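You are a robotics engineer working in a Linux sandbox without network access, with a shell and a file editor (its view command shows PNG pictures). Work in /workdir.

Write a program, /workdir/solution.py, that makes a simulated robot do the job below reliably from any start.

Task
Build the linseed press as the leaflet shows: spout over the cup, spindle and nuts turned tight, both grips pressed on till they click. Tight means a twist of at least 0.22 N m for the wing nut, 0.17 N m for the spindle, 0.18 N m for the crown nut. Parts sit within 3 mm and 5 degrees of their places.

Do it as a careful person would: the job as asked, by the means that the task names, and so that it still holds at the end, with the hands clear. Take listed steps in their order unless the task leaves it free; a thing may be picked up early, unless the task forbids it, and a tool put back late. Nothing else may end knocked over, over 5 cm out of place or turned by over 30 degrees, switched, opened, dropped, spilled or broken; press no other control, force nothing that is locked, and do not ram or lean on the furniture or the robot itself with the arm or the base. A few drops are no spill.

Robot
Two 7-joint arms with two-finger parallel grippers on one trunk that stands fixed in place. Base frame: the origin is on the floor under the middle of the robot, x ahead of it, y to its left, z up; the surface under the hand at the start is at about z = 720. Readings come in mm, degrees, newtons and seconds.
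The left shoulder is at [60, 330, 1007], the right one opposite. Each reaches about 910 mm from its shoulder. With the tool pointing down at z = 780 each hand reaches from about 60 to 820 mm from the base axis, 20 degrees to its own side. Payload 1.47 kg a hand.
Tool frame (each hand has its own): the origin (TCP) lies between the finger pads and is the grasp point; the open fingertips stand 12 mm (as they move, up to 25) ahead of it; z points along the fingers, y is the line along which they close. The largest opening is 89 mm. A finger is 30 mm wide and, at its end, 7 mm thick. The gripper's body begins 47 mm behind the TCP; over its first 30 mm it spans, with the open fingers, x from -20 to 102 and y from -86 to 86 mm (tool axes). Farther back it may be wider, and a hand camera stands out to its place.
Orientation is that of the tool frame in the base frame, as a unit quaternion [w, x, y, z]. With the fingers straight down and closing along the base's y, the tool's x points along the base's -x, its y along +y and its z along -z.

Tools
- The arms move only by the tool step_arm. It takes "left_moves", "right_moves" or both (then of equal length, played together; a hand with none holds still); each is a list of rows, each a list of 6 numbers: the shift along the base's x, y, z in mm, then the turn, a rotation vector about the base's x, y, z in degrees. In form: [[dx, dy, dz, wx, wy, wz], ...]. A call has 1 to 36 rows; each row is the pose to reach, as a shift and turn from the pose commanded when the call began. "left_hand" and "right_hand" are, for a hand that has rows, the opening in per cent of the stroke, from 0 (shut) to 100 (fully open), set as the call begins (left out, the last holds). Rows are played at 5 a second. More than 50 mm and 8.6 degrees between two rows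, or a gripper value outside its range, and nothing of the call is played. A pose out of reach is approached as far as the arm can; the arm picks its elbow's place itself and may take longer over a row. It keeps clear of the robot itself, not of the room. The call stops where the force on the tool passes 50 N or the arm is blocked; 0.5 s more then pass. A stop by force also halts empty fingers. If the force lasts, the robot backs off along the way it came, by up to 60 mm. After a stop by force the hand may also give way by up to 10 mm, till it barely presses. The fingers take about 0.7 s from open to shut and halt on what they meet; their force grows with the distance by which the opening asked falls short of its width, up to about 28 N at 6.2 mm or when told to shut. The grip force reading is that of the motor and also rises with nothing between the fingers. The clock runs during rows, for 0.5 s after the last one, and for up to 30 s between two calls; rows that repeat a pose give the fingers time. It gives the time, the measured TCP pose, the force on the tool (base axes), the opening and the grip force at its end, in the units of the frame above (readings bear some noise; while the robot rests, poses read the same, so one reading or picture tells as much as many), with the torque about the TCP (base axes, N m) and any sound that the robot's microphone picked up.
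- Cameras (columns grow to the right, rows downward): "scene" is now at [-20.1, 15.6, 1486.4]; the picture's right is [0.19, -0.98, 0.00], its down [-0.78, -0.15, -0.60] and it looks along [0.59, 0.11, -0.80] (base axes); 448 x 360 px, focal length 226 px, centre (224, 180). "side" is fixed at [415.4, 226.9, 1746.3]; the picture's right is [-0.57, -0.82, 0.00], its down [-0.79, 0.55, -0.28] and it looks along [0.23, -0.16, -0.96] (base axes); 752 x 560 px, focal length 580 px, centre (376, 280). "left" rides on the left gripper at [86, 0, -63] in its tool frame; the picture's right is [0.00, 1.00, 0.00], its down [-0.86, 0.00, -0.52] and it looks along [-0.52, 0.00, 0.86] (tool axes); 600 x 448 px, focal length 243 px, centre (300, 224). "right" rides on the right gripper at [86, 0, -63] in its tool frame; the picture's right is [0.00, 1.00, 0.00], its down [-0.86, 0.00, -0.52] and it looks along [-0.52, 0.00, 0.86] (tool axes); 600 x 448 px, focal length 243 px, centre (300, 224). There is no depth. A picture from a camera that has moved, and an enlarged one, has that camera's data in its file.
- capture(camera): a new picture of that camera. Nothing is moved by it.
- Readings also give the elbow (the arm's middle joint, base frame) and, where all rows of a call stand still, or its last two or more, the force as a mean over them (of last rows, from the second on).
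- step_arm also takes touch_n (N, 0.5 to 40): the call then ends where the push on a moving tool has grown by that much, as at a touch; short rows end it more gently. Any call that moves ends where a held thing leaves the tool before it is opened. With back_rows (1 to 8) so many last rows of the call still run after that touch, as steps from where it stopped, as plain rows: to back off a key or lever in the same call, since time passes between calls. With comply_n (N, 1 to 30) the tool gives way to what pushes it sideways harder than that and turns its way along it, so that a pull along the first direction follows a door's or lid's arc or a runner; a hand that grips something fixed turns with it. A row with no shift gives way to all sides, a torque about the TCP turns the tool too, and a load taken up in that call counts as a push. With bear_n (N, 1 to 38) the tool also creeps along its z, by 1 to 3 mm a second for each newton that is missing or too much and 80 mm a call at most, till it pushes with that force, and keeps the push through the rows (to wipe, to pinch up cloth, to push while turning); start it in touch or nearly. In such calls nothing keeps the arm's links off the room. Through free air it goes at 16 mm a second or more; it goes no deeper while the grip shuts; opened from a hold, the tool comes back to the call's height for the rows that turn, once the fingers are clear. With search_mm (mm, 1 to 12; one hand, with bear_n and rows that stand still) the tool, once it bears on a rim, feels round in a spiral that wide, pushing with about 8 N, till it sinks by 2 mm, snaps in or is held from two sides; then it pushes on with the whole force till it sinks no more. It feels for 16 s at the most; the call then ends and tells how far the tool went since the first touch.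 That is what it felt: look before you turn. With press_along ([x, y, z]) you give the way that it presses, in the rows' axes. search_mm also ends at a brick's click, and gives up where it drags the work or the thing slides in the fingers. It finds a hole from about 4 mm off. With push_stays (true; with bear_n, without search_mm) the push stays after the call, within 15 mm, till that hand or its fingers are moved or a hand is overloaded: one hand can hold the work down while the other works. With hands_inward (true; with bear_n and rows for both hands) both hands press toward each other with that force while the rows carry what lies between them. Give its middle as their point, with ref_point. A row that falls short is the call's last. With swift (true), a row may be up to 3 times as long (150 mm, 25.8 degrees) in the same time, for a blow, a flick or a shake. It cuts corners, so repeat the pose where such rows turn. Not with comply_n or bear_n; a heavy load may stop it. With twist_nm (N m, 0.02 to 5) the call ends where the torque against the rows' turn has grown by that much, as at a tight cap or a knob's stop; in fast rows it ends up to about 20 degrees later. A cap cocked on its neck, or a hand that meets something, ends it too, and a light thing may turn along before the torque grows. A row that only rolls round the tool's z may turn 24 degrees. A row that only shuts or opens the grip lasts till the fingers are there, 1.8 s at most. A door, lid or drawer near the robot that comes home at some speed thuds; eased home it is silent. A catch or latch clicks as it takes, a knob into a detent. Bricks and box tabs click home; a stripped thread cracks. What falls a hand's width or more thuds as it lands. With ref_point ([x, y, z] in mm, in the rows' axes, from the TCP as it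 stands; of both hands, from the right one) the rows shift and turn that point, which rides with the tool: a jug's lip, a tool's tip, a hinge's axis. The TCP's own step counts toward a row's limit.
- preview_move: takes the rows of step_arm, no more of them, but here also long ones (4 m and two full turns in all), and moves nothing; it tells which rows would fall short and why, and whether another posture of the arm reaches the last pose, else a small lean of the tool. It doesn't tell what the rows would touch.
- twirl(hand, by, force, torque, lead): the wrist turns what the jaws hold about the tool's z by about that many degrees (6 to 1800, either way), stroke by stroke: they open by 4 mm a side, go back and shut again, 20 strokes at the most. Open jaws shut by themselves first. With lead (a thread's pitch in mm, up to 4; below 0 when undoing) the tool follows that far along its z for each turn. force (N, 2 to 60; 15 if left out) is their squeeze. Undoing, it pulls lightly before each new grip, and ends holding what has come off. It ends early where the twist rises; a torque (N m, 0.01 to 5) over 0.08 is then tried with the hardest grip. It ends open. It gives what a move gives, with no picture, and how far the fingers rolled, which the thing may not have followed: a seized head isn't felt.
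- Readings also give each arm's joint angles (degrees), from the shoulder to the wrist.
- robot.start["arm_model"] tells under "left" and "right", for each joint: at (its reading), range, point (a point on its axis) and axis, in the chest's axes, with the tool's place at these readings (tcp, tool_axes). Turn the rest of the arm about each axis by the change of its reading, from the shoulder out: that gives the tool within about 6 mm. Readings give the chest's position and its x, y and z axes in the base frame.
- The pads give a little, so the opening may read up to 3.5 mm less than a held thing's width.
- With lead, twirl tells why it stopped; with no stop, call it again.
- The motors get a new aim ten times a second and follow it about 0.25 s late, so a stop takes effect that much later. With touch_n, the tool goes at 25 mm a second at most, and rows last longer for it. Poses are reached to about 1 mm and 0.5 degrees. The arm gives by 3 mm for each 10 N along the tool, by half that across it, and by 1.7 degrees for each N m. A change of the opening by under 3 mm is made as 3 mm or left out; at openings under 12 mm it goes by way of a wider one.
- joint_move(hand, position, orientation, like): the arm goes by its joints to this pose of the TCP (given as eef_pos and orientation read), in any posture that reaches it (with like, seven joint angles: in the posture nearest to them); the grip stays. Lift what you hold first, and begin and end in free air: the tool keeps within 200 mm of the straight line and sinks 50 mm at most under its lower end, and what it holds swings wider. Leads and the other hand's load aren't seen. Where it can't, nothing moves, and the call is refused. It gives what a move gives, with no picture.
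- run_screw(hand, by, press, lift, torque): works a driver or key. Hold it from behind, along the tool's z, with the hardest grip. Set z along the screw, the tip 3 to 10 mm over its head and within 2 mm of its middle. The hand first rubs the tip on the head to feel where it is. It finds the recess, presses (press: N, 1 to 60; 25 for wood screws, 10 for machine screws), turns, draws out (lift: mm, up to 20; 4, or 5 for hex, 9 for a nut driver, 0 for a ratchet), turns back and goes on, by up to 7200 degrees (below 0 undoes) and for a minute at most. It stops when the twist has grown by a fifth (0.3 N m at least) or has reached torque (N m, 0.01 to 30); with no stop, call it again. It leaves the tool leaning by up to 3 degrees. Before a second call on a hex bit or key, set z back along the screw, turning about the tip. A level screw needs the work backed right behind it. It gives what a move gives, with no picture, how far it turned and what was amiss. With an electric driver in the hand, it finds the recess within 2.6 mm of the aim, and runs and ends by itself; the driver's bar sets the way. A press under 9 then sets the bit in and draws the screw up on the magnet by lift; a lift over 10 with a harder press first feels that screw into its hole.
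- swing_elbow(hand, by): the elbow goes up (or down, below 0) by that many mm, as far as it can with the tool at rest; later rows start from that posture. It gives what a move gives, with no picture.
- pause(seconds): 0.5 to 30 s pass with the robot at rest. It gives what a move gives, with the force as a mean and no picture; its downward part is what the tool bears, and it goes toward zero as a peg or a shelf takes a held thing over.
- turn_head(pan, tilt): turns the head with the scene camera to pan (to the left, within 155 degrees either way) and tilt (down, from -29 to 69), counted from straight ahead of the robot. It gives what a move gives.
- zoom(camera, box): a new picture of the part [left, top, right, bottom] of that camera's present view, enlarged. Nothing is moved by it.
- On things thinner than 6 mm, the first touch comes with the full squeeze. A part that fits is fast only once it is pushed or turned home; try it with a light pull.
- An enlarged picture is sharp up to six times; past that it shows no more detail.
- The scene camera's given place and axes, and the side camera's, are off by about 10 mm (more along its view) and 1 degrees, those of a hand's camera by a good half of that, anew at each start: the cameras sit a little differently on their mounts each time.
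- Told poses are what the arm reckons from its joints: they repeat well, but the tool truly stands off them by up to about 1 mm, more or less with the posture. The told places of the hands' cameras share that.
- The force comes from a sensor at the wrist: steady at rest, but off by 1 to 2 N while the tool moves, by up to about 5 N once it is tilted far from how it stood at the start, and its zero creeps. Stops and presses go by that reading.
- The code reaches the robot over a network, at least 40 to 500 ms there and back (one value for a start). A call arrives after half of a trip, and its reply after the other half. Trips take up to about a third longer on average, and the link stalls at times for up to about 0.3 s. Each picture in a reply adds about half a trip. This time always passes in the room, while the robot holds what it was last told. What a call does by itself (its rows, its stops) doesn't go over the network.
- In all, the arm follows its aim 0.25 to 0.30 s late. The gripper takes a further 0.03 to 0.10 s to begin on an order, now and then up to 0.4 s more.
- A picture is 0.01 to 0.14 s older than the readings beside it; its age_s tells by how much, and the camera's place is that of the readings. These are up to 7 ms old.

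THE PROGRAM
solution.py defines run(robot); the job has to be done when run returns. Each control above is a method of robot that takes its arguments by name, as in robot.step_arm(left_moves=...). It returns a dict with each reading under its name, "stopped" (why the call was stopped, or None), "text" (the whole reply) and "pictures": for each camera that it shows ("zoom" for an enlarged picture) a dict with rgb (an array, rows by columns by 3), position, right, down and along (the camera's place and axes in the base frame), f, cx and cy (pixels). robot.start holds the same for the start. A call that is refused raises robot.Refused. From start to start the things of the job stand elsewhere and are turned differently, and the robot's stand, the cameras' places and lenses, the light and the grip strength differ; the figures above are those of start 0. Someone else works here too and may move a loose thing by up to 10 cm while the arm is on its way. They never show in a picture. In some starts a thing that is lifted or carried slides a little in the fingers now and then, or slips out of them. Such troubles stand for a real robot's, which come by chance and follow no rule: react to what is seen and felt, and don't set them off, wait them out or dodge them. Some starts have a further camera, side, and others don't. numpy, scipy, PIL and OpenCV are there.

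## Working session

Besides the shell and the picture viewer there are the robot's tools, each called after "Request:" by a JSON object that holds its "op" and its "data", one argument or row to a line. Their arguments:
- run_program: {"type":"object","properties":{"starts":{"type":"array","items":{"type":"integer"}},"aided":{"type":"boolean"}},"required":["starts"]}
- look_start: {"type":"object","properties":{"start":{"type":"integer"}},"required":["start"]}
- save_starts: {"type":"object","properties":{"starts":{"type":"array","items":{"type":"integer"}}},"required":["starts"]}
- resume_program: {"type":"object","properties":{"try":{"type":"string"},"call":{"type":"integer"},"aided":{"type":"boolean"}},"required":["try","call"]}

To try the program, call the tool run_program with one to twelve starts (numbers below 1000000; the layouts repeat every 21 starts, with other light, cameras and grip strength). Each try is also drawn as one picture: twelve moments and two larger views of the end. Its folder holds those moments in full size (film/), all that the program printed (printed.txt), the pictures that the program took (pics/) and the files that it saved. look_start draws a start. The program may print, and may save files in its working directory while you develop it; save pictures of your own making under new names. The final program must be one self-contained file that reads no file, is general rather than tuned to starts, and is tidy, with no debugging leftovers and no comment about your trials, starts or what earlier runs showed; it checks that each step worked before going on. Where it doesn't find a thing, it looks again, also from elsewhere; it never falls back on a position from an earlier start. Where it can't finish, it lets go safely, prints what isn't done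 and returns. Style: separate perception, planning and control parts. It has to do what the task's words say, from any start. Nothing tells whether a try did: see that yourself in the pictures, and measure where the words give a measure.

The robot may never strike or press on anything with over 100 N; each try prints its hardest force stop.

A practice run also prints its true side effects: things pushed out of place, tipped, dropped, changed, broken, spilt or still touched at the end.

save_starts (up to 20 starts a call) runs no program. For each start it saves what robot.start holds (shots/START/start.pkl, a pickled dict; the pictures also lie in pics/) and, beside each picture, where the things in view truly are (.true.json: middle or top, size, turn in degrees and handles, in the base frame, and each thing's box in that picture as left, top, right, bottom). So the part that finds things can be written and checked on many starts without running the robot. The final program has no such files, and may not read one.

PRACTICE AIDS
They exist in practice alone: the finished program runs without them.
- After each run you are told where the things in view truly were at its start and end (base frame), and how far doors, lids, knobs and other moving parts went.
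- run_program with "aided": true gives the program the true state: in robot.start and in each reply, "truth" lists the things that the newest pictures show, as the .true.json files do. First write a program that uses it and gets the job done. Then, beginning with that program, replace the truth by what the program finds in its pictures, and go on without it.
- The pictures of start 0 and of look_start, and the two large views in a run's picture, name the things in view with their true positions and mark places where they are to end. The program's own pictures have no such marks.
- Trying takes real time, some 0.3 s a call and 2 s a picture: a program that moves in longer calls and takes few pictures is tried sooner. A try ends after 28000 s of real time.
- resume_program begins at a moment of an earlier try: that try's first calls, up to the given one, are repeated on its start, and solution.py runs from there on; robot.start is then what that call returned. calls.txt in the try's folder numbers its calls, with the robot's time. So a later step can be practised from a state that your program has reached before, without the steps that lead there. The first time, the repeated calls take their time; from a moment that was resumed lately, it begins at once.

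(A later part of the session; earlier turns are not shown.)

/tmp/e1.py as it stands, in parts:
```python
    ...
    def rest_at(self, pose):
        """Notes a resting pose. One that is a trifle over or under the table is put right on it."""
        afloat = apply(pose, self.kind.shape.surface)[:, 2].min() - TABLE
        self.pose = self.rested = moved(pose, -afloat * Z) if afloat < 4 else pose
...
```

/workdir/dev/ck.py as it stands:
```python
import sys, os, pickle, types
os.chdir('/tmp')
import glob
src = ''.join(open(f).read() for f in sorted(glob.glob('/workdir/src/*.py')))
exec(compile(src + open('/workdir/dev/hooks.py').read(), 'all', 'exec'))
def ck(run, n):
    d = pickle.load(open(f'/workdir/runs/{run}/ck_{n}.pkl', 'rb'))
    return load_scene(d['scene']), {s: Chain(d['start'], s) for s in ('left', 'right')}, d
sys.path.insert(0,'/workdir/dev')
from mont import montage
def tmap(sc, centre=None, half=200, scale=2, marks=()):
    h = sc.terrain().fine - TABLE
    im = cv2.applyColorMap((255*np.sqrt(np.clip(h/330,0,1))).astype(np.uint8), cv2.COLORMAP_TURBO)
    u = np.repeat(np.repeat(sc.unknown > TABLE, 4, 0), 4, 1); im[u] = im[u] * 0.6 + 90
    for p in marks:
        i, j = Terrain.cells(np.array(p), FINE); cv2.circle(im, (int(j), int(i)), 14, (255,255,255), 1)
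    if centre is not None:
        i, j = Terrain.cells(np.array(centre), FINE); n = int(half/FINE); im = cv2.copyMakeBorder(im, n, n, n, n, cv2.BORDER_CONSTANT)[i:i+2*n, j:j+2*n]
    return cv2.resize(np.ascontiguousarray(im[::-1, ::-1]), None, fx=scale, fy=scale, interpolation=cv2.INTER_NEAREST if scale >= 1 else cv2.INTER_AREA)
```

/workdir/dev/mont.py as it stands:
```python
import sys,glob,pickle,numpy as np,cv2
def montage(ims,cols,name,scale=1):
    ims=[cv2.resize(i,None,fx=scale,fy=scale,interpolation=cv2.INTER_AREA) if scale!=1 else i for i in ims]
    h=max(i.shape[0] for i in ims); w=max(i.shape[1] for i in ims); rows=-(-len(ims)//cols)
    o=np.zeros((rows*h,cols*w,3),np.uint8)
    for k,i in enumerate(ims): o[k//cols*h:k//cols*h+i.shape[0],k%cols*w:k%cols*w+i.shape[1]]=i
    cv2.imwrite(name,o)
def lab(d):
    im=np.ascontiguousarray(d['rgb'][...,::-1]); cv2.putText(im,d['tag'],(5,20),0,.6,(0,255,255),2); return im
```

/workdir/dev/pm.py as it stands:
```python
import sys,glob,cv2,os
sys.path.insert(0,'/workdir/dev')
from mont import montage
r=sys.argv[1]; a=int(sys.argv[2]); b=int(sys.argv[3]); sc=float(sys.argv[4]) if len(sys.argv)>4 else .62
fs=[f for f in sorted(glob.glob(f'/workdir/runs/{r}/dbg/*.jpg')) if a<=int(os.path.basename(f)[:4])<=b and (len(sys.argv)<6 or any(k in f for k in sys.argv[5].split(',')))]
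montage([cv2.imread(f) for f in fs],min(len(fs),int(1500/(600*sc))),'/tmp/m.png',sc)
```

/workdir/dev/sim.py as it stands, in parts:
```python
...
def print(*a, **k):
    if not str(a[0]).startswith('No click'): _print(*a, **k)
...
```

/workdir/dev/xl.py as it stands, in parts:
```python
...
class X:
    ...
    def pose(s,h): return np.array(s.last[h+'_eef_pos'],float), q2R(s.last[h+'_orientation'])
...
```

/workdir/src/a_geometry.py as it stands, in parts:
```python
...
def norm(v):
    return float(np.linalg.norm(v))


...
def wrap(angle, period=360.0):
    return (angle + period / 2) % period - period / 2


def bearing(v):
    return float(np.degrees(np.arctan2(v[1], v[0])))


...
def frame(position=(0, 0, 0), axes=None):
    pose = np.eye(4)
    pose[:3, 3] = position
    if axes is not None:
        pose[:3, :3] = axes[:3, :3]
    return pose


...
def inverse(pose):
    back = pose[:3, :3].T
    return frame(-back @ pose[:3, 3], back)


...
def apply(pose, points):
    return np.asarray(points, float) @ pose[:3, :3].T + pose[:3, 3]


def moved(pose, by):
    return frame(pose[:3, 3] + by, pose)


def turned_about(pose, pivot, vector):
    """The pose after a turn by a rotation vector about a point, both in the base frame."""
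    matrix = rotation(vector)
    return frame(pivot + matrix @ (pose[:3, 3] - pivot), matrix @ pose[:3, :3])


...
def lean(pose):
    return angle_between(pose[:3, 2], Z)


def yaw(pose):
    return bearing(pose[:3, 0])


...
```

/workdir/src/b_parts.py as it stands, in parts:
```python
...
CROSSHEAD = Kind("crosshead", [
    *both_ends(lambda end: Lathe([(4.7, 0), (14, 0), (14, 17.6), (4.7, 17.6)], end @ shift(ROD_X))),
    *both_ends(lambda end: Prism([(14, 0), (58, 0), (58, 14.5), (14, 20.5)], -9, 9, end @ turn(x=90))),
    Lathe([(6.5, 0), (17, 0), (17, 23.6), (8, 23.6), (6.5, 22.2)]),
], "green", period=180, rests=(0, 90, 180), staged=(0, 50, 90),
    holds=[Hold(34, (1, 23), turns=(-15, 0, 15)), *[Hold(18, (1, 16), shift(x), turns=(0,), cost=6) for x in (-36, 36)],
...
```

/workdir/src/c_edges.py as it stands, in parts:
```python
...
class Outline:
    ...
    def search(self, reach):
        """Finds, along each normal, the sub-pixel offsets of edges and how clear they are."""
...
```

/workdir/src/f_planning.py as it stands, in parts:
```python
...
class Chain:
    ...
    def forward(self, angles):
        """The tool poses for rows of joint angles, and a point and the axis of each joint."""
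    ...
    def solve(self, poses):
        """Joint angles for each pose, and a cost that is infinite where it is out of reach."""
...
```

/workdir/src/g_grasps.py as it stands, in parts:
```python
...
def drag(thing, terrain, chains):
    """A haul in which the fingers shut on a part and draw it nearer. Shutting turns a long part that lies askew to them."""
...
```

```bash
cd /workdir; grep -h "out of reach" runs/03[3-8]*/log.txt | sed 's/.*out of reach//' | cut -c1-170 | sed 's/[0-9.]\+/N/g' | sort | uniq -c; grep -B3 -h "TROUBLE the arm does not reach" runs/038_start34/log.txt | cut -c1-520; cat > /tmp/a.py <<'E'
exec(open('/workdir/dev/ck.py').read())
sc,ch,d=ck('038_start40',835)
L,R=ch['left'],ch['right']
pr=R.forward(np.array([[-36,-45,0,140,11,71,-38.]]))[1][0]; print(pr.round())
t=L.forward(np.array([[75,41,-1,101,-80,58,135.]]))[0][0]
for z in (802,817,860,900,962,982):
    a=L.solve([frame((378,-210,z),t)])[0]; T,p,ax=L.forward(a)
    print(z,a.round(),p[0,[3,5,6]].round().tolist(), [round(norm(p[0,5]-q)) for q in pr[:3]])
print(d['start']['arm_model']['left']['range'])
E
python3 /tmp/a.py
```

```text
      1 , approached as far as the arm can: row N (row N: the arm is stretched; short by N mm and N degrees)
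     10 , approached as far as the arm can: row N (row N: the arm would meet the other arm; short by N mm and N degrees)
[787]   FIT look_at grip 0.55 n=271 at [344.2 176.  730.2] d [1.4 0.8 0.8] w [ 0.  -0.  -0.6]
[787]   FIT look_at grip 0.90 n=266 at [343.2 174.8 731.7] d [-1.1 -0.9 -0.3] w [-3.6  4.9  0.9]
[788] 1322.1 step_arm r 2x[  1.66   1.03 -16.57  -3.61   4.87   0.27] {'right_hand': 43.9} -> [369.9, 194.0, 792.2] F [0.0, -0.2, 0.3] w 38.8 gf 0.1   right hand out of reach, approached as far as the arm can: row 2 (row 2: the arm is stretched; short by 5.0 mm and 2.0 degrees)
[788] TROUBLE the arm does not reach that far
[[  60. -330. 1007.]
 [  60. -330. 1007.]
 [-107. -208. 1214.]
 [ -77. -230. 1251.]
 [ 204. -434. 1299.]
 [ 204. -434. 1299.]
 [ 291. -481. 1224.]]
802 [[ 75.  42.   0. 100. -79.  59. 134.]] [[120.0, 104.0, 1191.0], [190.0, -161.0, 972.0], [248.0, -214.0, 877.0]] [215, 215, 386]
817 [[ 75.  40.   0. 100. -79.  59. 133.]] [[118.0, 110.0, 1199.0], [189.0, -160.0, 986.0], [248.0, -214.0, 892.0]] [214, 214, 377]
860 [[ 75.  35.   0. 102. -76.  60. 129.]] [[113.0, 127.0, 1218.0], [187.0, -156.0, 1025.0], [248.0, -214.0, 935.0]] [215, 215, 353]
900 [[ 76.  30.   0. 102. -74.  61. 124.]] [[108.0, 143.0, 1234.0], [184.0, -153.0, 1061.0], [248.0, -214.0, 975.0]] [223, 223, 334]
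962 [[ 76.  25.   0. 101. -71.  64. 117.]] [[101.0, 166.0, 1252.0], [180.0, -148.0, 1116.0], [248.0, -214.0, 1037.0]] [243, 243, 309]
982 [[ 76.  23.   0. 100. -69.  65. 115.]] [[99.0, 172.0, 1256.0], [179.0, -147.0, 1134.0], [248.0, -214.0, 1057.0]] [252, 252, 303]
[[-175.0, 175.0], [-116.0, 118.0], [-175.0, 175.0], [-3.0, 181.0], [-175.0, 175.0], [-95.0, 178.0], [-175.0, 175.0]]
```

```bash
cd /workdir; grep "STEP" runs/038_start48/log.txt | awk '{printf "%s:%s ", $4, $7}'; echo; N=70 W=175 ./lg 038_start48 150 215 'FIT|PLAN|TROUBLE|LOWER|STOP|STEP'; echo; N=30 W=200 ./lg 038_start31 625 690 'FIT|PLAN|TROUBLE|LOWER|STOP|STEP|STOCK'
```

```text
0:17 1:27 2:868 3:870 4:873 5:875 6:877 7:878 8:879 9:882 10:883 11:1112 12:1113 13:cpu 14:cpu 15:1149 16:1150 17:cpu 18:1153 19:1156 
[151] FIT look_at pan 0.55 n=760 at [681. 221.4 720.8] d [-0.8 0. -0.3] w [0. 0. 1.5]
[159] FIT look_at_press base 0.73 n=494 at [625. -41.2 719.4] d [0. -0.6 -1.1] w [0. 0. -0.4]
[161] FIT look_in_hand pan 0.70 n=918 at [624.7 -41.2 798.3] d [0. -0.2 0.3] w [-1.4 -1.4 0.5]
[162] FIT line_up base 0.82 n=450 at [624.5 -40.7 720.7] d [-0.5 0.2 0.2] w [0. 0. -0.5]
[164] 380.1 s l 7x[0. 0. -9.] {touch_n: 4} -> [624.8 -40.9 796.4] F [0.3 0.3 -1.7] w 83.2 [32 54 2 63 -3 64 -15] STOP touch; the commanded pose now lies on the rows line as fa
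[165] LOWER True 3.1 (short 2)
[168] FIT check pan 0.25 n=773 at [621.7 -37.5 769.7] d [-2.2 2. -1.8] w [5.4 3.3 1.4]
[175] FIT identify pan spot [624.48 -40.71 772.2] 0.77 n=941 mid [611.81 -34.14 785.11] lean 4
[175] TROUBLE the pan does not sit in its place
[183] FIT identify pan spot [624.48 -40.71 772.2] 0.78 n=943 mid [611.73 -34.5 785.28] lean 4
[183] PLAN pan 0.7s (right 12.9 lean 4 0 tcp [0.0 0.0 20.0] w 84 from [622.0 -39.0 776.0] to [624.0 -41.0 772.0] 0 88.8 88.8)
[187] FIT look_at pan 0.76 n=793 at [621.9 -38.6 777.2] d [-0.1 0.5 1.3] w [0. 0. 0.3]
[194] FIT look_at_press base 0.85 n=568 at [625.2 -40.3 721.] d [0.7 0.2 0.5] w [0. 0. 0.4]
[196] FIT look_in_hand pan 0.82 n=963 at [624.3 -40.9 798.8] d [-0.1 0.2 0.6] w [0.1 0.9 -0.5]
[197] FIT line_up base 0.86 n=516 at [625.4 -40.5 721.5] d [0.7 0. 1.] w [0. 0. 0.2]
[199] LOWER True 2.2 (short 2)
[202] FIT check pan 0.84 n=879 at [625.8 -40.3 773.7] d [0.4 0.1 1.5] w [0.2 -0. 0.2]
[202] =========== STEP 2 plate cpu 868 wall 1310
[202] PLAN plate 0.3s (left 8.1 lean 0 0 tcp [0.0 0.0 25.0] w 43.2 from [494.0 274.0 720.0] to [625.0 -40.0 775.0] 0 59.2 49.2)
[207] FIT look_at plate 0.84 n=906 at [492.5 274.2 721.5] d [-1.5 0.5 1.5] w [0. 0. 0.]
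[215] FIT look_at_press base 0.74 n=766 at [625.9 -41.2 719.6] d [0.6 -0.6 -0.9] w [0. 0. -0.3]

[631] FIT identify spindle spot [837.29 -149.86 720.] 0.82 n=371 mid [841.26 -152.99 731.67] lean 79
[631] PLAN spindle 0.2s None
[631] PLAN spindle 0.7s None
[631] PLAN spindle 0.8s None
[631] PLAN spindle 0.7s None
[631] PLAN spindle 0.7s None
[631] PLAN spindle 0.5s (right 19.1 lean 41 41 tcp [18.0 0.0 49.0] w 27.8 from [817.0 -191.0 724.0] to [817.0 -191.0 724.0] 79 43.8 43.8)
[634] FIT look_at spindle 0.75 n=221 at [824.5 -195.3 724.6] d [-0.4 -0.4 0.4] w [-0. 0. -0.2]
[634] FIT look_at spindle 0.77 n=221 at [824.5 -195.5 724.6] d [-0. -0.1 -0.4] w [-0.5 0.2 0.]
[653] FIT identify spindle spot [832.43 -160.27 720.] 0.81 n=378 mid [833.29 -159.15 731.76] lean 80
[653] TROUBLE there is no way to take the spindle
[655] PLAN spindle 0.2s None
[655] PLAN spindle 0.6s None
[655] PLAN spindle 0.6s None
[655] PLAN spindle 0.6s None
[655] PLAN spindle 0.6s None
[655] PLAN spindle 0.5s (right 22.0 lean 40 40 tcp [18.0 0.0 49.0] w 27.8 from [807.0 -195.0 724.0] to [807.0 -195.0 724.0] 80 43.8 43.8)
[658] FIT look_at spindle 0.82 n=222 at [814.6 -200.4 724.6] d [0. -0.3 0.4] w [0. -0. -0.1]
[658] FIT look_at spindle 0.82 n=222 at [814.6 -200.5 724.6] d [-0. -0. -0.1] w [-0.1 0.1 0.]
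[677] FIT identify spindle spot [833.53 -159.68 720.] 0.81 n=376 mid [834.77 -160.12 731.67] lean 80
[677] PLAN spindle 0.2s None
[677] PLAN spindle 0.7s (right 32.3 lean 40 40 tcp [18.0 0.0 49.0] w 27.8 from [814.0 -200.0 724.0] to [475.0 90.0 724.0] 80 43.8 39.8)
[680] FIT look_at spindle 0.85 n=220 at [813.5 -200.5 724.4] d [-0.4 -0.5 0.3] w [0. -0. -0.1]
[680] FIT look_at spindle 0.85 n=220 at [813.5 -200.6 724.5] d [-0. -0. -0.1] w [-0.2 0.1 -0.]
[688] FIT look_in_hand spindle 0.88 n=245 at [474.9 89.5 750.] d [-0.2 0. 0.5] w [0.3 -0.1 -0.3]
[690] 1131.7 s r 9x[-0. 0. -13.] {touch_n: 3} -> [431.0 89.8 752.1] F [0.4 -0.1 0.8] w 27.6 [36 62 4 61 21 91 -147] STOP touch; the commanded pose now lies on the rows line as far along as the tool go
```

```bash
cd /workdir; N=70 W=165 ./lg 038_start48 60 160 'FIT|PLAN|TROUBLE|LOWER|STOP|STEP|HINT' | uniq -c -f1 | cut -c4-; echo;  N=40 W=165 ./lg 038_start48 378 560 'FIT|PLAN|TROUBLE|LOWER|STOP|STEP|HINT' | sed 's/ [0-9.]*s / /' | uniq -c | cut -c4- | tail -32
```

```text
   1 [60] FIT look_in_hand cup 0.86 n=634 at [547.1 -34.8 760.2] d [0.1 -0.1 1.] w [-0.2 -0.5 -0.]
   1 [61] FIT line_up base 0.81 n=668 at [625. -40.5 721.3] d [-1.2 -1. 0.8] w [0. 0. 0.1]
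   1 [63] 77.9 s l 9x[-0. 0. -13.] {touch_n: 4} -> [546.7 -36.0 768.5] F [0.3 -0.1 0.2] w 41.2 [36 41 1 92 -1 47 19] STOP touch; the commanded pose now lies on the rows l
   1 [63] LOWER True 1.2 (short 0.0)
   1 [66] FIT check cup 0.91 n=578 at [547. -36.2 736.1] d [0.8 -0.5 1.9] w [-0.2 -0.4 -0.]
   1 [66] =========== STEP 1 pan cpu 27 wall 195
   1 [66] PLAN pan 1.1s (left 10.1 lean 0 0 tcp [0.0 0.0 20.0] w 84 from [754.0 159.0 720.0] to [625.0 -41.0 772.0] 0 88.8 88.8)
   1 [71] FIT look_at pan 0.10 n=762 at [753.6 159.8 720.5] d [-0.1 0.3 0.5] w [0. 0. -0.7]
   1 [71] TROUBLE the pan is not where it was
   1 [80] FIT identify pan spot [759.56 149.17 720.] NONE
   1 [86] HINTS [[688.0 211.0 720.0] [743.0 530.0 720.0]]
   1 [92] FIT identify pan spot [687.99 211.25 720.] 0.68 n=979 mid [690.8 213.91 728.48] lean 1
   1 [99] FIT identify pan spot [743.19 529.83 720.] NONE
   1 [127] HINTS [[688.0 210.0 720.0] [627.0 -122.0 735.0] [899.0 -56.0 720.0] [535.0 -513.0 720.0] [891.0 153.0 720.0]]
   1 [135] FIT identify pan spot [627.25 -122.09 735.] NONE
   1 [141] FIT identify pan spot [899.27 -56.3 720.] 0.64 n=726 mid [903.09 -68.91 774.65] lean 64
   1 [147] FIT identify pan spot [534.88 -512.89 720.] NONE
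   1 [147] PLAN pan 0.4s (left 8.1 lean 1 0 tcp [0.0 0.0 20.0] w 84 from [682.0 222.0 721.0] to [625.0 -41.0 772.0] 0 88.8 88.8)
   1 [151] FIT look_at pan 0.55 n=760 at [681. 221.4 720.8] d [-0.8 0. -0.3] w [0. 0. 1.5]
   1 [159] FIT look_at_press base 0.73 n=494 at [625. -41.2 719.4] d [0. -0.6 -1.1] w [0. 0. -0.4]

   1 [378] FIT look_at_press base 0.84 n=690 at [625.2 -40.8 720.2] d [0.1 -0.5 -0.3] w [0. 0. 0.2]
   1 [380] FIT look_in_hand pillar 0.95 n=280 at [621.8 -107.6 922.7] d [-0.1 0.2 0.2] w [0.3 0. 0.]
   1 [381] FIT line_up guide 0.89 n=154 at [621.8 -107.9 720.4] d [1. 0.5 -0.1] w [0. 0. 0.]
   1 [384] 730.9 r 31x[-0. 0. -154.3] {touch_n: 4} -> [621.6 -108.2 956.4] F [-0.2 -0.1 -2.6] w 18.4 [20 27 2 83 -1 70 -4] STOP touch; the commanded pose now lies on th
   1 [386] 759.0 r 2x[0. 0. 0.] {bear_n: 8 search_mm: 3 press_along: [0 0 -1]} -> [620.0 -108.9 865.8] F [0.4 0.2 -1.7] w 18.4 [20 29 2 94 -1 54 -4] STOP it sank and be
   1 [386] LOWER True 1.3 (short 0.0)
   1 [389] FIT check pillar 0.96 n=354 at [620.7 -108.8 736.1] d [-1.3 -0.9 1.9] w [0.1 -0.2 0.]
   1 [389] =========== STEP 10 crosshead cpu 883 wall 1635
   6 [389] PLAN crosshead None
   1 [389] PLAN crosshead (right 26.6 lean 45 45 tcp [-74.0 -2.0 31.0] w 28 from [916.0 -244.0 720.0] to [916.0 -244.0 720.0] 0 35.0 35.0)
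   1 [389] PLAN crosshead None
   1 [389] PLAN crosshead (right 19.6 lean 45 45 tcp [17.0 4.0 30.0] w 34 from [916.0 -244.0 720.0] to [916.0 -244.0 720.0] 0 50.0 50.0)
   1 [389] PLAN crosshead None
   1 [389] PLAN crosshead (right 13.6 lean 45 45 tcp [10.0 3.0 30.0] w 34 from [916.0 -244.0 720.0] to [916.0 -244.0 720.0] 0 50.0 50.0)
   1 [389] PLAN crosshead (right 25.9 lean 45 45 tcp [-77.0 5.0 31.0] w 28 from [916.0 -244.0 720.0] to [916.0 -244.0 720.0] 0 44.0 44.0)
   1 [394] FIT look_at crosshead 0.86 n=378 at [915.2 -244.3 720.9] d [-0.4 -0.1 0.9] w [0. 0. 0.]
   1 [396] 784.6 r 12x[-0. 0. -15.] {touch_n: 5} -> [888.1 -246.6 770.1] F [0.2 -2.8 2.1] M [0.23 0.2 0.35] w 0.0 [5 74 2 64 3 -16 -4] STOP touch; the commanded pose no
   1 [406] FIT identify crosshead spot [869.68 -248.71 720.] 0.57 n=724 mid [916.59 -244.41 731.74] lean 173
   1 [412] HINTS [[914.0 -242.0 720.0] [889.0 -64.0 720.0] [949.0 -68.0 720.0]]
   1 [418] FIT identify crosshead spot [914.17 -242.32 720.] 0.86 n=728 mid [915.74 -244.05 732.97] lean 0
   6 [418] PLAN crosshead None
   1 [418] PLAN crosshead (right 26.8 lean 45 45 tcp [-74.0 -2.0 31.0] w 28 from [916.0 -244.0 720.0] to [916.0 -244.0 720.0] 0 35.0 35.0)
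   1 [418] PLAN crosshead None
   1 [418] PLAN crosshead (right 19.8 lean 45 45 tcp [17.0 4.0 30.0] w 34 from [916.0 -244.0 720.0] to [916.0 -244.0 720.0] 0 50.0 50.0)
   1 [418] PLAN crosshead None
   1 [418] PLAN crosshead (right 13.8 lean 45 45 tcp [10.0 3.0 30.0] w 34 from [916.0 -244.0 720.0] to [916.0 -244.0 720.0] 0 50.0 50.0)
   1 [418] PLAN crosshead (right 26.2 lean 45 45 tcp [-77.0 5.0 31.0] w 28 from [916.0 -244.0 720.0] to [916.0 -244.0 720.0] 0 44.0 44.0)
   1 [423] FIT look_at crosshead 0.89 n=372 at [915.3 -244.2 721.] d [-0.5 -0.2 0.8] w [0. -0. -0.]
   1 [425] 872.5 r 12x[-0. -0. -15.] {touch_n: 5} -> [888.2 -246.2 770.1] F [0.7 -2.9 1.8] M [0.24 0.19 0.36] w 0.0 [6 74 0 64 2 -16 -1] STOP touch; the commanded pose 
   1 [435] FIT identify crosshead spot [869.43 -248.74 720.] 0.57 n=722 mid [916.57 -244.27 731.58] lean 173
```

```bash
cd /workdir; N=14 W=190 ./lg 038_start48 390 398 | grep -v PLAN; N=60 W=150 ./lg 038_start48 447 540 'FIT|PLAN.*lean|TROUBLE|LOWER|STOP|STEP|HINT|bear|hand:' | tail -42;  python3 dev/pm.py 038_start48 394 460 0.6 look_at
```

```text
[390] 775.0 s r 2x[0. 0. 50.] -> [619.8 -109.4 955.2] F [0.1 0.1 -0.8] w 31.9 
[391] 776.3 s r 1x[0. 0. 0.] {hand: 0.0} -> [619.8 -108.9 955.5] F [0.1 0.2 -0.1] w 0.0 gf 21.3 
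[392] 778.7 J r {position: [888.2 -246.4 809.0]} -> [888.6 -246.6 809.1] F [0.7 -3.0 1.1] M [0.24 0.2 0.37] w 0.0 [5 68 2 69 3 -14 -4] 
[393] 779.9 s r 3x[0. 0. 0.] -> [888.3 -246.7 808.5] F [0.7 -2.6 1.1] M [0.21 0.2 0.34] w 0.0 
[394] FIT look_at crosshead 0.86 n=378 at [915.2 -244.3 720.9] d [-0.4 -0.1 0.9] w [0. 0. 0.]
[395] 782.1 s r 7x[-0.45 -0.13 -32.] {touch_n: 5} -> [888.2 -246.7 777.5] F [0.8 -2.7 1.2] M [0.22 0.21 0.35] w 0.0 
[396] 784.6 s r 12x[-0. 0. -15.] {touch_n: 5} -> [888.1 -246.6 770.1] F [0.2 -2.8 2.1] M [0.23 0.2 0.35] w 0.0 [5 74 2 64 3 -16 -4] STOP touch; the commanded pose now lies on the rows line a
[397] 790.2 s r 25x[-49.75 -4.99 -0.] {bear_n: 8 press_along: [0 0 -1]} -> [842.3 -251.0 745.9] F [5.0 -2.6 7.9] M [0.23 0.0 0.36] w 0.0 
[398] 791.8 s r 5x[0. 0. 40.] -> [838.2 -251.9 777.2] F [0.7 -2.4 0.8] M [0.2 0.16 0.31] w 0.0 
[464] PLAN crosshead 1.1s (right 26.8 lean 44 44 tcp [74.0 2.0 29.0] w 28 from [917.0 -244.0 722.0] to [917.0 -244.0 722.0] 3 44.0 44.0)
[464] PLAN crosshead 1.1s (right 21.1 lean 44 44 tcp [17.0 4.0 30.0] w 34 from [917.0 -244.0 722.0] to [917.0 -244.0 722.0] 3 50.0 50.0)
[468] FIT look_at crosshead 0.72 n=475 at [916.6 -243.7 721.7] d [-0.4 0.1 -0.6] w [0. 0. -0.3]
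[471] 1019.9 s r 1x[0. 0. 0.] {hand: 88.6} -> [900.3 -239.0 754.0] F [2.1 -1.3 2.2] M [0.43 0.06 0.21] w 79.2 gf 1.0 
[472] 1020.9 s r 1x[0. 0. 0.] {hand: 77.4} -> [899.6 -239.6 754.4] F [2.0 -1.3 3.0] M [0.44 0.05 0.21] w 69.5 gf 0.9 
[473] 1022.0 s r 1x[0. 0. 0.] {hand: 66.1} -> [900.2 -238.7 754.6] F [1.8 -1.1 3.4] M [0.44 0.05 0.22] w 59.3 gf 1.3 
[474] 1023.2 s r 1x[0. 0. 0.] {hand: 54.8} -> [899.1 -240.3 752.9] F [1.9 -2.2 1.4] M [0.32 0.12 0.19] w 51.1 gf 0.6 [12 80 -12 43 -25 19 52] STOP the
[475] 1025.2 s r 1x[0. 0. 0.] {hand: 43.6} -> [899.7 -241.1 755.2] F [1.0 -2.7 0.3] M [0.3 0.12 0.22] w 39.1 gf 0.1 [12 79 -11 43 -25 19 52] STOP the 
[476] 1026.8 s r 1x[0. 0. 0.] {hand: 32.3} -> [900.0 -241.1 757.0] F [0.7 -2.9 1.9] M [0.25 0.09 0.29] w 34.0 gf 16.3 
[477] 1027.6 s r 1x[0. 0. 0.] {hand: 21.1} -> [900.0 -241.1 757.0] F [0.8 -3.1 2.9] M [0.29 0.14 0.23] w 34.0 gf 27.7 
[479] 1033.8 s r 1x[0. 0. 0.] {hand: 54.1} -> [814.2 -291.6 757.4] F [0.8 -2.6 0.0] M [0.3 0.07 0.23] w 47.7 gf 0.2 
[483] 1040.0 s r 1x[0. 0. 0.] {hand: 100.0} -> [768.1 -295.7 920.6] F [0.1 -1.1 -0.4] M [0.17 0.0 0.04] w 88.3 gf 0.0 
[487] FIT identify crosshead spot [830.82 -295.76 720.] 0.86 n=709 mid [828.92 -295.39 732.82] lean 0
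[487] PLAN crosshead 0.4s (right 6.2 lean 20 20 tcp [-0.0 -0.0 31.0] w 34 from [829.0 -295.0 720.0] to [625.0 -41.0 859.0] 0 50.0 46.0)
[490] FIT look_at crosshead 0.84 n=415 at [829.1 -295.1 721.4] d [0.2 0.2 1.4] w [-0. 0. -0.1]
[491] 1051.8 s r 2x[0.15 0.23 -15. -0. -0. -0.05] {hand: 56.3} -> [828.9 -295.1 790.8] F [0.3 -1.2 -0.3] M [0.18 0.03 0.04] w 49.6 gf 0.2 
[493] 1055.9 s r 1x[0. 0. 0.] {hand: 0.0} -> [829.9 -294.9 750.6] F [0.5 -1.5 -0.3] M [0.21 0.04 0.08] w 34.0 gf 28.0 
[494] 1057.6 s r 6x[0. 0. 55.] -> [829.6 -295.2 805.3] F [0.4 -1.1 -0.2] M [0.16 0.04 0.04] w 0.0 [5 61 -1 56 -11 45 33] STOP the held thing left the 
[494] TROUBLE the crosshead slipped out of the fingers
[495] 1058.6 s r 1x[0. 0. 0.] {hand: 15.8} -> [829.5 -295.3 805.4] F [0.5 -1.3 -0.5] M [0.17 0.05 0.04] w 14.1 gf 0.1 
[500] 1066.5 s r 1x[0. 0. 0.] {hand: 100.0} -> [767.7 -294.6 920.6] F [0.5 -1.0 -0.2] M [0.16 0.05 0.05] w 88.3 gf 0.0 
[504] FIT identify crosshead spot [829.08 -295.15 720.] 0.86 n=701 mid [825.86 -299.88 733.13] lean 1
[504] PLAN crosshead 0.4s (right 6.5 lean 20 20 tcp [-0.0 -0.0 31.0] w 34 from [826.0 -300.0 720.0] to [625.0 -41.0 859.0] 0 50.0 46.0)
[507] FIT look_at crosshead 0.86 n=415 at [825.9 -299.5 721.3] d [0.1 0.4 1.2] w [-0. 0. -0.2]
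[508] 1079.1 s r 2x[0.25 0.78 -15. 0. 0. -0.15] {hand: 56.3} -> [826.0 -298.8 791.3] F [0.6 -1.2 -0.5] M [0.17 0.06 0.04] w 50.4 gf 0.1 
[510] 1082.8 s r 1x[0. 0. 0.] {hand: 0.0} -> [826.4 -299.1 751.4] F [-0.1 -2.0 -0.4] M [0.2 0.06 0.07] w 34.0 gf 27.7 
[516] FIT look_at_press base 0.75 n=201 at [625.4 -40.4 720.6] d [0.2 -0.5 0.1] w [0. 0. 1.3]
[518] FIT look_in_hand crosshead 0.86 n=424 at [625.2 -39.6 921.5] d [-0.1 0.2 -1.1] w [0.2 -0.2 0.]
[519] FIT line_up guide 0.92 n=8 at [625.4 -40.6 720.5] d [0.2 -0.1 0.] w [0. 0. -0.]
[523] 1102.2 s r 7x[0. 0. -10.] {touch_n: 4} -> [625.5 -39.9 893.7] F [0.4 0.7 -2.7] w 34.0 [21 33 0 85 23 60 -92] STOP touch; the commanded pose now 
[523] LOWER True 2.1 (short 0.0)
[524] 1103.2 s r 1x[0. 0. 0.] {hand: 51.8} -> [625.6 -39.8 893.8] F [0.1 1.1 0.0] w 45.6 gf 0.0 
[526] FIT check crosshead 0.83 n=431 at [625.7 -40. 861.1] d [0.5 0.5 1.9] w [0.2 -0.2 -0.]
[526] =========== STEP 11 washer cpu 1112 wall 2059
[526] PLAN washer 0.1s (right 9.0 lean 0 0 tcp [0.0 0.0 25.0] w 24 from [563.0 -374.0 720.0] to [630.0 27.0 877.0] 0 40.0 36.0)
[526] PLAN washer 0.1s (left 8.9 lean 0 0 tcp [0.0 0.0 25.0] w 24 from [477.0 -58.0 720.0] to [630.0 27.0 877.0] 0 40.0 36.0)
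[530] 1114.0 s l 1x[0. 0. 0.] {hand: 100.0} -> [477.5 -57.8 800.5] F [0.9 0.0 -0.3] w 88.7 gf 0.1 
[531] FIT look_at washer 0.88 n=340 at [477.2 -59. 720.8] d [0.4 -1.1 0.8] w [0. 0. 0.]
[532] 1115.2 s l 2x[0.44 -1.12 -15.] {hand: 45.0} -> [477.4 -58.9 785.6] F [0.4 -0.1 0.1] w 39.5 gf 0.0 
[534] 1118.9 s l 1x[0. 0. 0.] {hand: 0.0} -> [477.0 -58.8 745.4] F [0.6 0.1 0.0] w 22.8 gf 27.7 
[538] FIT look_at_press base 0.76 n=379 at [625.7 -41.5 720.8] d [0.6 -0.7 0.3] w [0. 0. -0.6]
[540] FIT look_in_hand washer 0.84 n=467 at [629.5 26.9 923.5] d [-0.4 0.3 1.] w [-0.3 -0.6 -0.]
```

```bash
cd /workdir; grep -E '^\[(469|470|474|475|478)\]' runs/038_start48/log.txt | cut -c1-420; cat > /tmp/a.py <<'E'
exec(open('/workdir/dev/ck.py').read())
sc,ch,d=ck('038_start48',389)
t=[t for t in sc.loose if t.kind is CROSSHEAD][0]; p0=t.pose
rng=np.random.default_rng(0)
for i in range(8):
    t.rest_at(moved(turned_about(p0,t.middle,rng.normal()*1*Z),np.append(rng.normal(size=2)*1.5,0)) if i else p0)
    t0=time.process_time(); h=drag(t,sc.terrain,ch)
    print(h and (apply(inverse(t.pose),h.pose[:3,3]).round(),round(180-lean(h.pose)),round(wrap(bearing(h.pose[:3,1])-yaw(t.pose)-90,180)),h.opening,h.way.round()),f'{time.process_time()-t0:.0f}s',flush=True)
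E
python3 /tmp/a.py
```

```text
[469] 1016.9 step_arm r 7x[ -0.44   0.06 -32.     0.     0.     0.  ] {'touch_n': 5} -> [899.9, -239.6, 761.3] F [0.9, -2.7, 0.3] M [0.31, 0.11, 0.23] w 88.7   
[470] 1018.9 step_arm r 7x[ 0.  0. -8.  0.  0.  0.] {'touch_n': 5} -> [899.7, -239.6, 752.8] F [0.8, -2.7, 0.3] M [0.31, 0.11, 0.24] w 88.7   
[474] 1023.2 step_arm r 1x[0. 0. 0. 0. 0. 0.] {'right_hand': 54.8} -> [899.1, -240.3, 752.9] F [1.9, -2.2, 1.4] M [0.32, 0.12, 0.19] w 51.1 gf 0.6 [12, 80, -12, 43, -25, 19, 52] STOP in row 1 (right hand): the held thing left the tool;  
[475] 1025.2 step_arm r 1x[0. 0. 0. 0. 0. 0.] {'right_hand': 43.6} -> [899.7, -241.1, 755.2] F [1.0, -2.7, 0.3] M [0.3, 0.12, 0.22] w 39.1 gf 0.1 [12, 79, -11, 43, -25, 19, 52] STOP in row 1 (right hand): the held thing left the tool;  
[478] 1032.6 step_arm r 22x[-85.97 -51.08   1.     0.     0.     0.  ]  -> [814.2, -291.4, 756.3] F [0.7, -2.5, -2.3] M [0.32, 0.09, 0.27] w 34.0   
None 12s
None 11s
None 10s
(array([11., 14., 30.]), 45, 51, 88.8, array([-86., -51.,  -0.])) 8s
(array([11., 14., 30.]), 45, 51, 88.8, array([-86., -51.,  -0.])) 7s
None 11s
None 10s
None 11s
```

```bash
cd /workdir; python3 - <<'E'
import glob,re
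out=[]
for f in sorted(glob.glob('runs/0[23]*/log.txt')):
    L=open(f).read().split('\n')
    if not L[0].startswith('[1]'): continue
    for i,l in enumerate(L):
        m=re.search(r'TROUBLE the (.*) slipped',l)
        if m:
            ps=[(re.search(r'-> \[(.*?)\]',x)[1],x.split()[2]) for x in L[max(i-8,0):i] if '->' in x]
            a,b=[[round(float(v)) for v in p[0].split(',')] for p in ps[-2:]]
            seen=[re.search(r'mid \[(.*?)\] lean (\d+)',x) for x in L[i:i+260] if 'identify '+m[1] in x and 'NONE' not in x]
            e=[round(float(v)) for v in seen[0][1].split()]+[int(seen[0][2])] if seen else None
            out.append(f"{f[5:-8]} {m[1]} {ps[-1][1][0]} {a}->{b} lands {e}")
print(len(out)); print('\n'.join(out).replace(', ',','))
E
```

```text
50
027_start0 ring s [652,297,750]->[652,298,788] lands [651,298,732,1]
027_start1 piston s [756,-269,771]->[756,-269,823] lands [761,-263,738,1]
027_start4 plate s [252,194,747]->[251,194,802] lands [253,193,725,0]
027_start4 spindle s [720,-144,750]->[720,-144,806] lands [681,-135,732,80]
027_start5 cup s [449,272,753]->[450,272,804] lands [454,277,738,1]
027_start7 plate s [565,205,800]->[564,205,949] lands [565,198,725,0]
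027_start7 ring j [523,312,806]->[567,219,802] lands [557,249,731,1]
027_start8 pillar s [677,-230,863]->[677,-230,906] lands [664,-372,734,89]
029_start0 ring s [658,203,803]->[658,203,982] lands [722,209,737,164]
029_start0 crown nut s [611,-123,750]->[611,-124,792] lands [611,-126,731,3]
029_start1 piston s [756,-269,826]->[740,-271,926] lands [789,-277,739,1]
029_start1 wing nut s [672,384,745]->[673,384,801] lands [673,383,729,1]
029_start1 spindle s [685,-251,809]->[685,-251,908] lands [666,-264,732,80]
029_start5 pillar s [728,-248,864]->[729,-247,911] lands [729,-248,794,0]
029_start6 pan s [750,161,794]->[733,166,911] lands [749,152,729,1]
029_start6 ring j [412,327,808]->[485,18,803] lands [461,-16,732,1]
029_start6 crosshead j [594,242,1010]->[574,225,839] lands [631,240,736,90]
029_start7 piston s [600,45,864]->[600,45,917] lands [600,43,830,0]
029_start7 crosshead j [370,-272,804]->[436,-149,815] lands [418,-219,733,2]
029_start7 wing nut j [308,248,801]->[498,224,806] lands [478,227,730,10]
029_start8 pan s [708,230,795]->[708,229,803] lands [721,233,728,1]
029_start8 ring s [570,105,821]->[570,105,868] lands [569,104,806,0]
029_start8 crosshead s [750,-176,806]->[749,-176,830] lands [765,-177,737,91]
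036_start13 piston s [427,-30,771]->[428,-31,826] lands [429,-31,738,1]
036_start13 wing nut s [496,191,745]->[496,192,800] lands [448,149,728,91]
036_start13 wing nut j [456,157,836]->[494,126,836] lands [489,180,730,179]
036_start15 ring s [727,312,752]->[727,312,807] lands [725,304,731,1]
036_start15 ring j [726,303,802]->[657,143,799] lands [686,194,731,1]
036_start15 pillar s [729,-333,863]->[730,-333,912] lands [731,-328,788,6]
036_start15 crown nut s [458,217,750]->[458,217,804] lands [437,224,730,2]
036_start16 puck s [564,-4,839]->[564,-4,826] lands [562,-4,800,1]
036_start17 grip s [450,61,957]->[451,60,776] lands [481,61,732,84]
036_start17 ring s [765,-32,805]->[766,-32,964] lands [732,-76,731,179]
036_start17 pillar j [717,-321,934]->[652,-187,908] lands [654,-165,756,64]
036_start27 crown nut s [655,124,806]->[655,124,1000] lands [674,96,730,178]
036_start30 pan j [757,233,945]->[684,108,952] lands [709,138,738,9]
036_start30 ring s [661,413,752]->[661,413,796] lands [660,413,731,1]
036_start30 puck j [617,294,809]->[631,251,807] lands [628,308,740,90]
036_start30 puck s [598,42,842]->[598,42,830] lands [610,46,800,1]
036_start30 ring s [762,408,746]->[762,408,800] lands [763,409,732,1]
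036_start30 ring s [764,409,747]->[765,409,794] lands [763,409,731,1]
036_start33 ring s [535,-85,796]->[535,-85,947] lands [544,-81,731,1]
036_start33 ring s [753,249,803]->[753,249,1103] lands [784,254,732,1]
038_start21 crosshead s [665,-178,750]->[666,-178,800] lands [660,-179,731,0]
038_start21 grip s [403,-120,805]->[403,-120,1045] lands None
038_start24 crown nut j [474,216,805]->[588,88,800] lands [565,124,731,1]
038_start28 pan j [769,206,821]->[770,206,823] lands [769,202,729,1]
038_start28 puck s [748,23,756]->[748,23,791] lands [751,23,731,5]
038_start48 crosshead s [830,-295,751]->[830,-295,805] lands [826,-300,733,1]
038_start48 wing nut s [410,88,745]->[410,89,800] lands [428,115,728,128]
```

```bash
cd /workdir; cp -r src /workdir/dev/src_038; cat dev/ed.py; cat dev/sim.py | head -80
```

```text
import os
os.chdir('/workdir')
def sub(f, a, b, n=1):
    import glob
    f = glob.glob(f'src/{f}*.py')[0] if '/' not in f else f
    s = open(f).read(); assert s.count(a) >= 1, (f, a); assert n != 1 or s.count(a) == 1, ('many', f, a)
    open(f, 'w').write(s.replace(a, b))
def between(f, a, b, new):
    import glob
    f = glob.glob(f'src/{f}*.py')[0] if '/' not in f else f
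    s = open(f).read(); i = s.index(a); j = s.index(b, i + 1) if b else len(s)
    open(f, 'w').write(s[:i] + new + s[j:])
"""Planning-only simulation: perfect perception and tracking. usage: sim.py layout[,layout...] [verbose]"""
exec(open('/workdir/dev/ck.py').read())
import time
VERB = [False]
def say(*a):
    if VERB[0]: print('   ', *a)
class Fake:
    class Refused(Exception): pass
    def __init__(s, start):
        s.start = start; s.r = dict(start); s.ch = {k: Chain(start, k) for k in ('left', 'right')}; s.aim = {}; s.job = None; s.held = None; s.notes = []
    def put(s, side, pose):
        a, c = s.ch[side].solve([pose])
        s.aim[side] = pose
        s.r[side + '_eef_pos'] = pose[:3, 3]; s.r[side + '_orientation'] = np.roll(Rotation.from_matrix(pose[:3, :3]).as_quat(), 1); s.r[side + '_joint angles'] = a[0]
        tool = s.ch[side].forward(a)[0][0]
        if distance(tool, pose)[0] > 3: s.notes.append(f'unreach{s.job.done}:{pose[:3,3].round().tolist()}')
        s.r['stopped'] = None; s.r['text'] = ''
        return dict(s.r)
    def step_arm(s, **k):
        side = 'left' if 'left_moves' in k else 'right'; row = np.array(k[side + '_moves'][-1]); a = s.aim[side]
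        if side + '_hand' in k: s.r[side + '_gripper_width'] = k[side + '_hand'] * STROKE / 100
        return s.put(side, frame(a[:3, 3] + row[:3], rotation(row[3:]) @ a[:3, :3]))
    def joint_move(s, hand, position, orientation, like):
        return s.put(hand, frame(position, Rotation.from_quat(np.roll(orientation, -1)).as_matrix()))
def _shut(self, width): self.open_to(width - 1); return True
Arm.shut_on = Arm.pinch = _shut
Scene.look_at = lambda *a: True
Scene.look_at_press = lambda *a: True
Hands.look_in_hand = lambda *a: None
Eye.close_up = lambda self, *a, **k: types.SimpleNamespace(eye=(self.arm.pose @ self.mount)[:3, 3])
def follow(view, shape, pose, *a, **k): return Fit(pose, .9, 500)
def _rt(self, step):
    c = step.carrier(self.scene); self.hands.two_views(apply(c.pose, step.turned.middle), step.turned.radius + 8, c); c.rest_at(c.pose @ turn(z=RNG.uniform(0, 180)))
Fitter.read_turn = _rt
def _lower(self, step, seat):
    h = self.hands; h.arm.move(shift(z=step.short) @ h.load.tool_for(seat, step.period)); return True
Fitter.lower = _lower
_screw = Fitter.screw
def _tight(self, thread): return .5
Fitter.tighten = _tight
_roll = Arm.roll
def roll(self, angle, sink=0., **k):
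    _roll(self, angle, sink); return 'twist' if 'twist_nm' in k and 'bear_n' not in k else None
Arm.roll = roll
_ng = Fitter.new_grip
def ng(self, thread, centre):
    _ng(self, thread, centre); self.hands.arm.open_to(self.scene.built[-1].kind.holds[0].width)
Fitter.new_grip = ng
_open = Arm.open_to
def open_to(self, opening):
    if opening == 0 and sys._getframe(1).f_code.co_name == 'screw': opening = self.link.robot.job.scene.built[-1].kind.holds[0].width
    return _open(self, opening)
Arm.open_to = open_to
_press = Fitter.press
def press(self, step): self.presses[step] = 5; _press(self, step)
Fitter.press = press
def _examine(self, kind, spot, guesses=(), subject=None):
    self.two_views(spot + 8 * Z, kind.shape.radius + 25, subject)
    return Thing(kind, guesses[0], .9, True)
Hands.examine = _examine
Hands.find_press = lambda self: None
Hands.survey = lambda self, except_for=None: []
_plan0 = plan_transfer
def plan_transfer(kind, *a, **k):
    t = time.process_time(); p = _plan0(kind, *a, **k)
    say('PLAN', kind.name, f'{time.process_time()-t:.1f}s', p and (p.side, round(float(p.cost), 1), 'lean', round(180 - lean(p.source @ p.grasp.pose)), round(180 - lean(p.target @ p.grasp.pose)), 'tcp', p.grasp.pose[:3, 3].round().tolist(), 'w', p.grasp.width, 'from', p.source[:3, 3].round().tolist(), 'to', p.target[:3, 3].round().tolist(), round(lean(p.target))))
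    return p
_T0 = Trouble.__init__
def _t(self, *a): say('TROUBLE', *a, sys._getframe(2).f_code.co_name, sys._getframe(3).f_code.co_name); NOTES.append(f'T{JOB[0].done}:' + a[0][:30]); _T0(self, *a)
Trouble.__init__ = _t
def note(cls, name):
    f = getattr(cls, name)
    def g(self, thing, *a, **k):
        r = f(self, thing, *a, **k); (r or r is None) and NOTES.append(f'{name}{JOB[0].done}:{thing.kind.name}'); return r
    setattr(cls, name, g)
for _n in ('move_aside', 'draw_near'):
    if hasattr(Hands, _n): note(Hands, _n)
_haul = Hands.haul
def haul(self, thing, plan):
    NOTES.append(f'{"grip" if plan.opening else "rake"} {plan.side} lean {180-lean(plan.pose):.0f} at {(plan.pose[:3, 3]-thing.middle).round().tolist()} way {plan.way.round().tolist()}'); _haul(self, thing, plan)
```

```bash
cd /workdir; ls; wc -l src/*.py; ls dev | head -50; cat mk; cat dev/ed.py
```

```text
dev
lg
mk
pics
runs
shots
solution.py
src
start0
   292 src/a_geometry.py
   191 src/b_parts.py
   274 src/c_edges.py
   287 src/d_detect.py
   133 src/e_eyes.py
   242 src/f_planning.py
   263 src/g_grasps.py
   139 src/h_arms.py
   132 src/i_scene.py
   111 src/j_steps.py
   367 src/k_hands.py
   213 src/l_fitter.py
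   188 src/m_job.py
  2832 total
c4.py
cands.py
cb.pkl
cfg.json
ck.py
col.py
dv.py
e4.py
e5.py
ed.py
f1.py
f3.py
fing.pkl
fing2.pkl
g0.py
hooks.py
ih.py
lv.py
mon.sh
mont.py
peek.py
pics.py
pm.py
pp.py
r1.py
refs.pkl
refs.py
run.py
sim.py
simall
src_038
st.py
surv.py
sv.py
tumble.py
w1.py
w2.py
w3.py
x.py
xl.py
#!/bin/bash
# usage: mk '{"until":3}'  -> dev build;  mk final -> final build
cd /workdir
if [ "$1" = final ]; then cat src/*.py > solution.py; else echo "${1:-{\}}" > dev/cfg.json; cat src/*.py dev/hooks.py dev/run.py > solution.py; fi
python3 -m py_compile solution.py && rm -rf __pycache__
import os
os.chdir('/workdir')
def sub(f, a, b, n=1):
    import glob
    f = glob.glob(f'src/{f}*.py')[0] if '/' not in f else f
    s = open(f).read(); assert s.count(a) >= 1, (f, a); assert n != 1 or s.count(a) == 1, ('many', f, a)
    open(f, 'w').write(s.replace(a, b))
def between(f, a, b, new):
    import glob
    f = glob.glob(f'src/{f}*.py')[0] if '/' not in f else f
    s = open(f).read(); i = s.index(a); j = s.index(b, i + 1) if b else len(s)
    open(f, 'w').write(s[:i] + new + s[j:])
```

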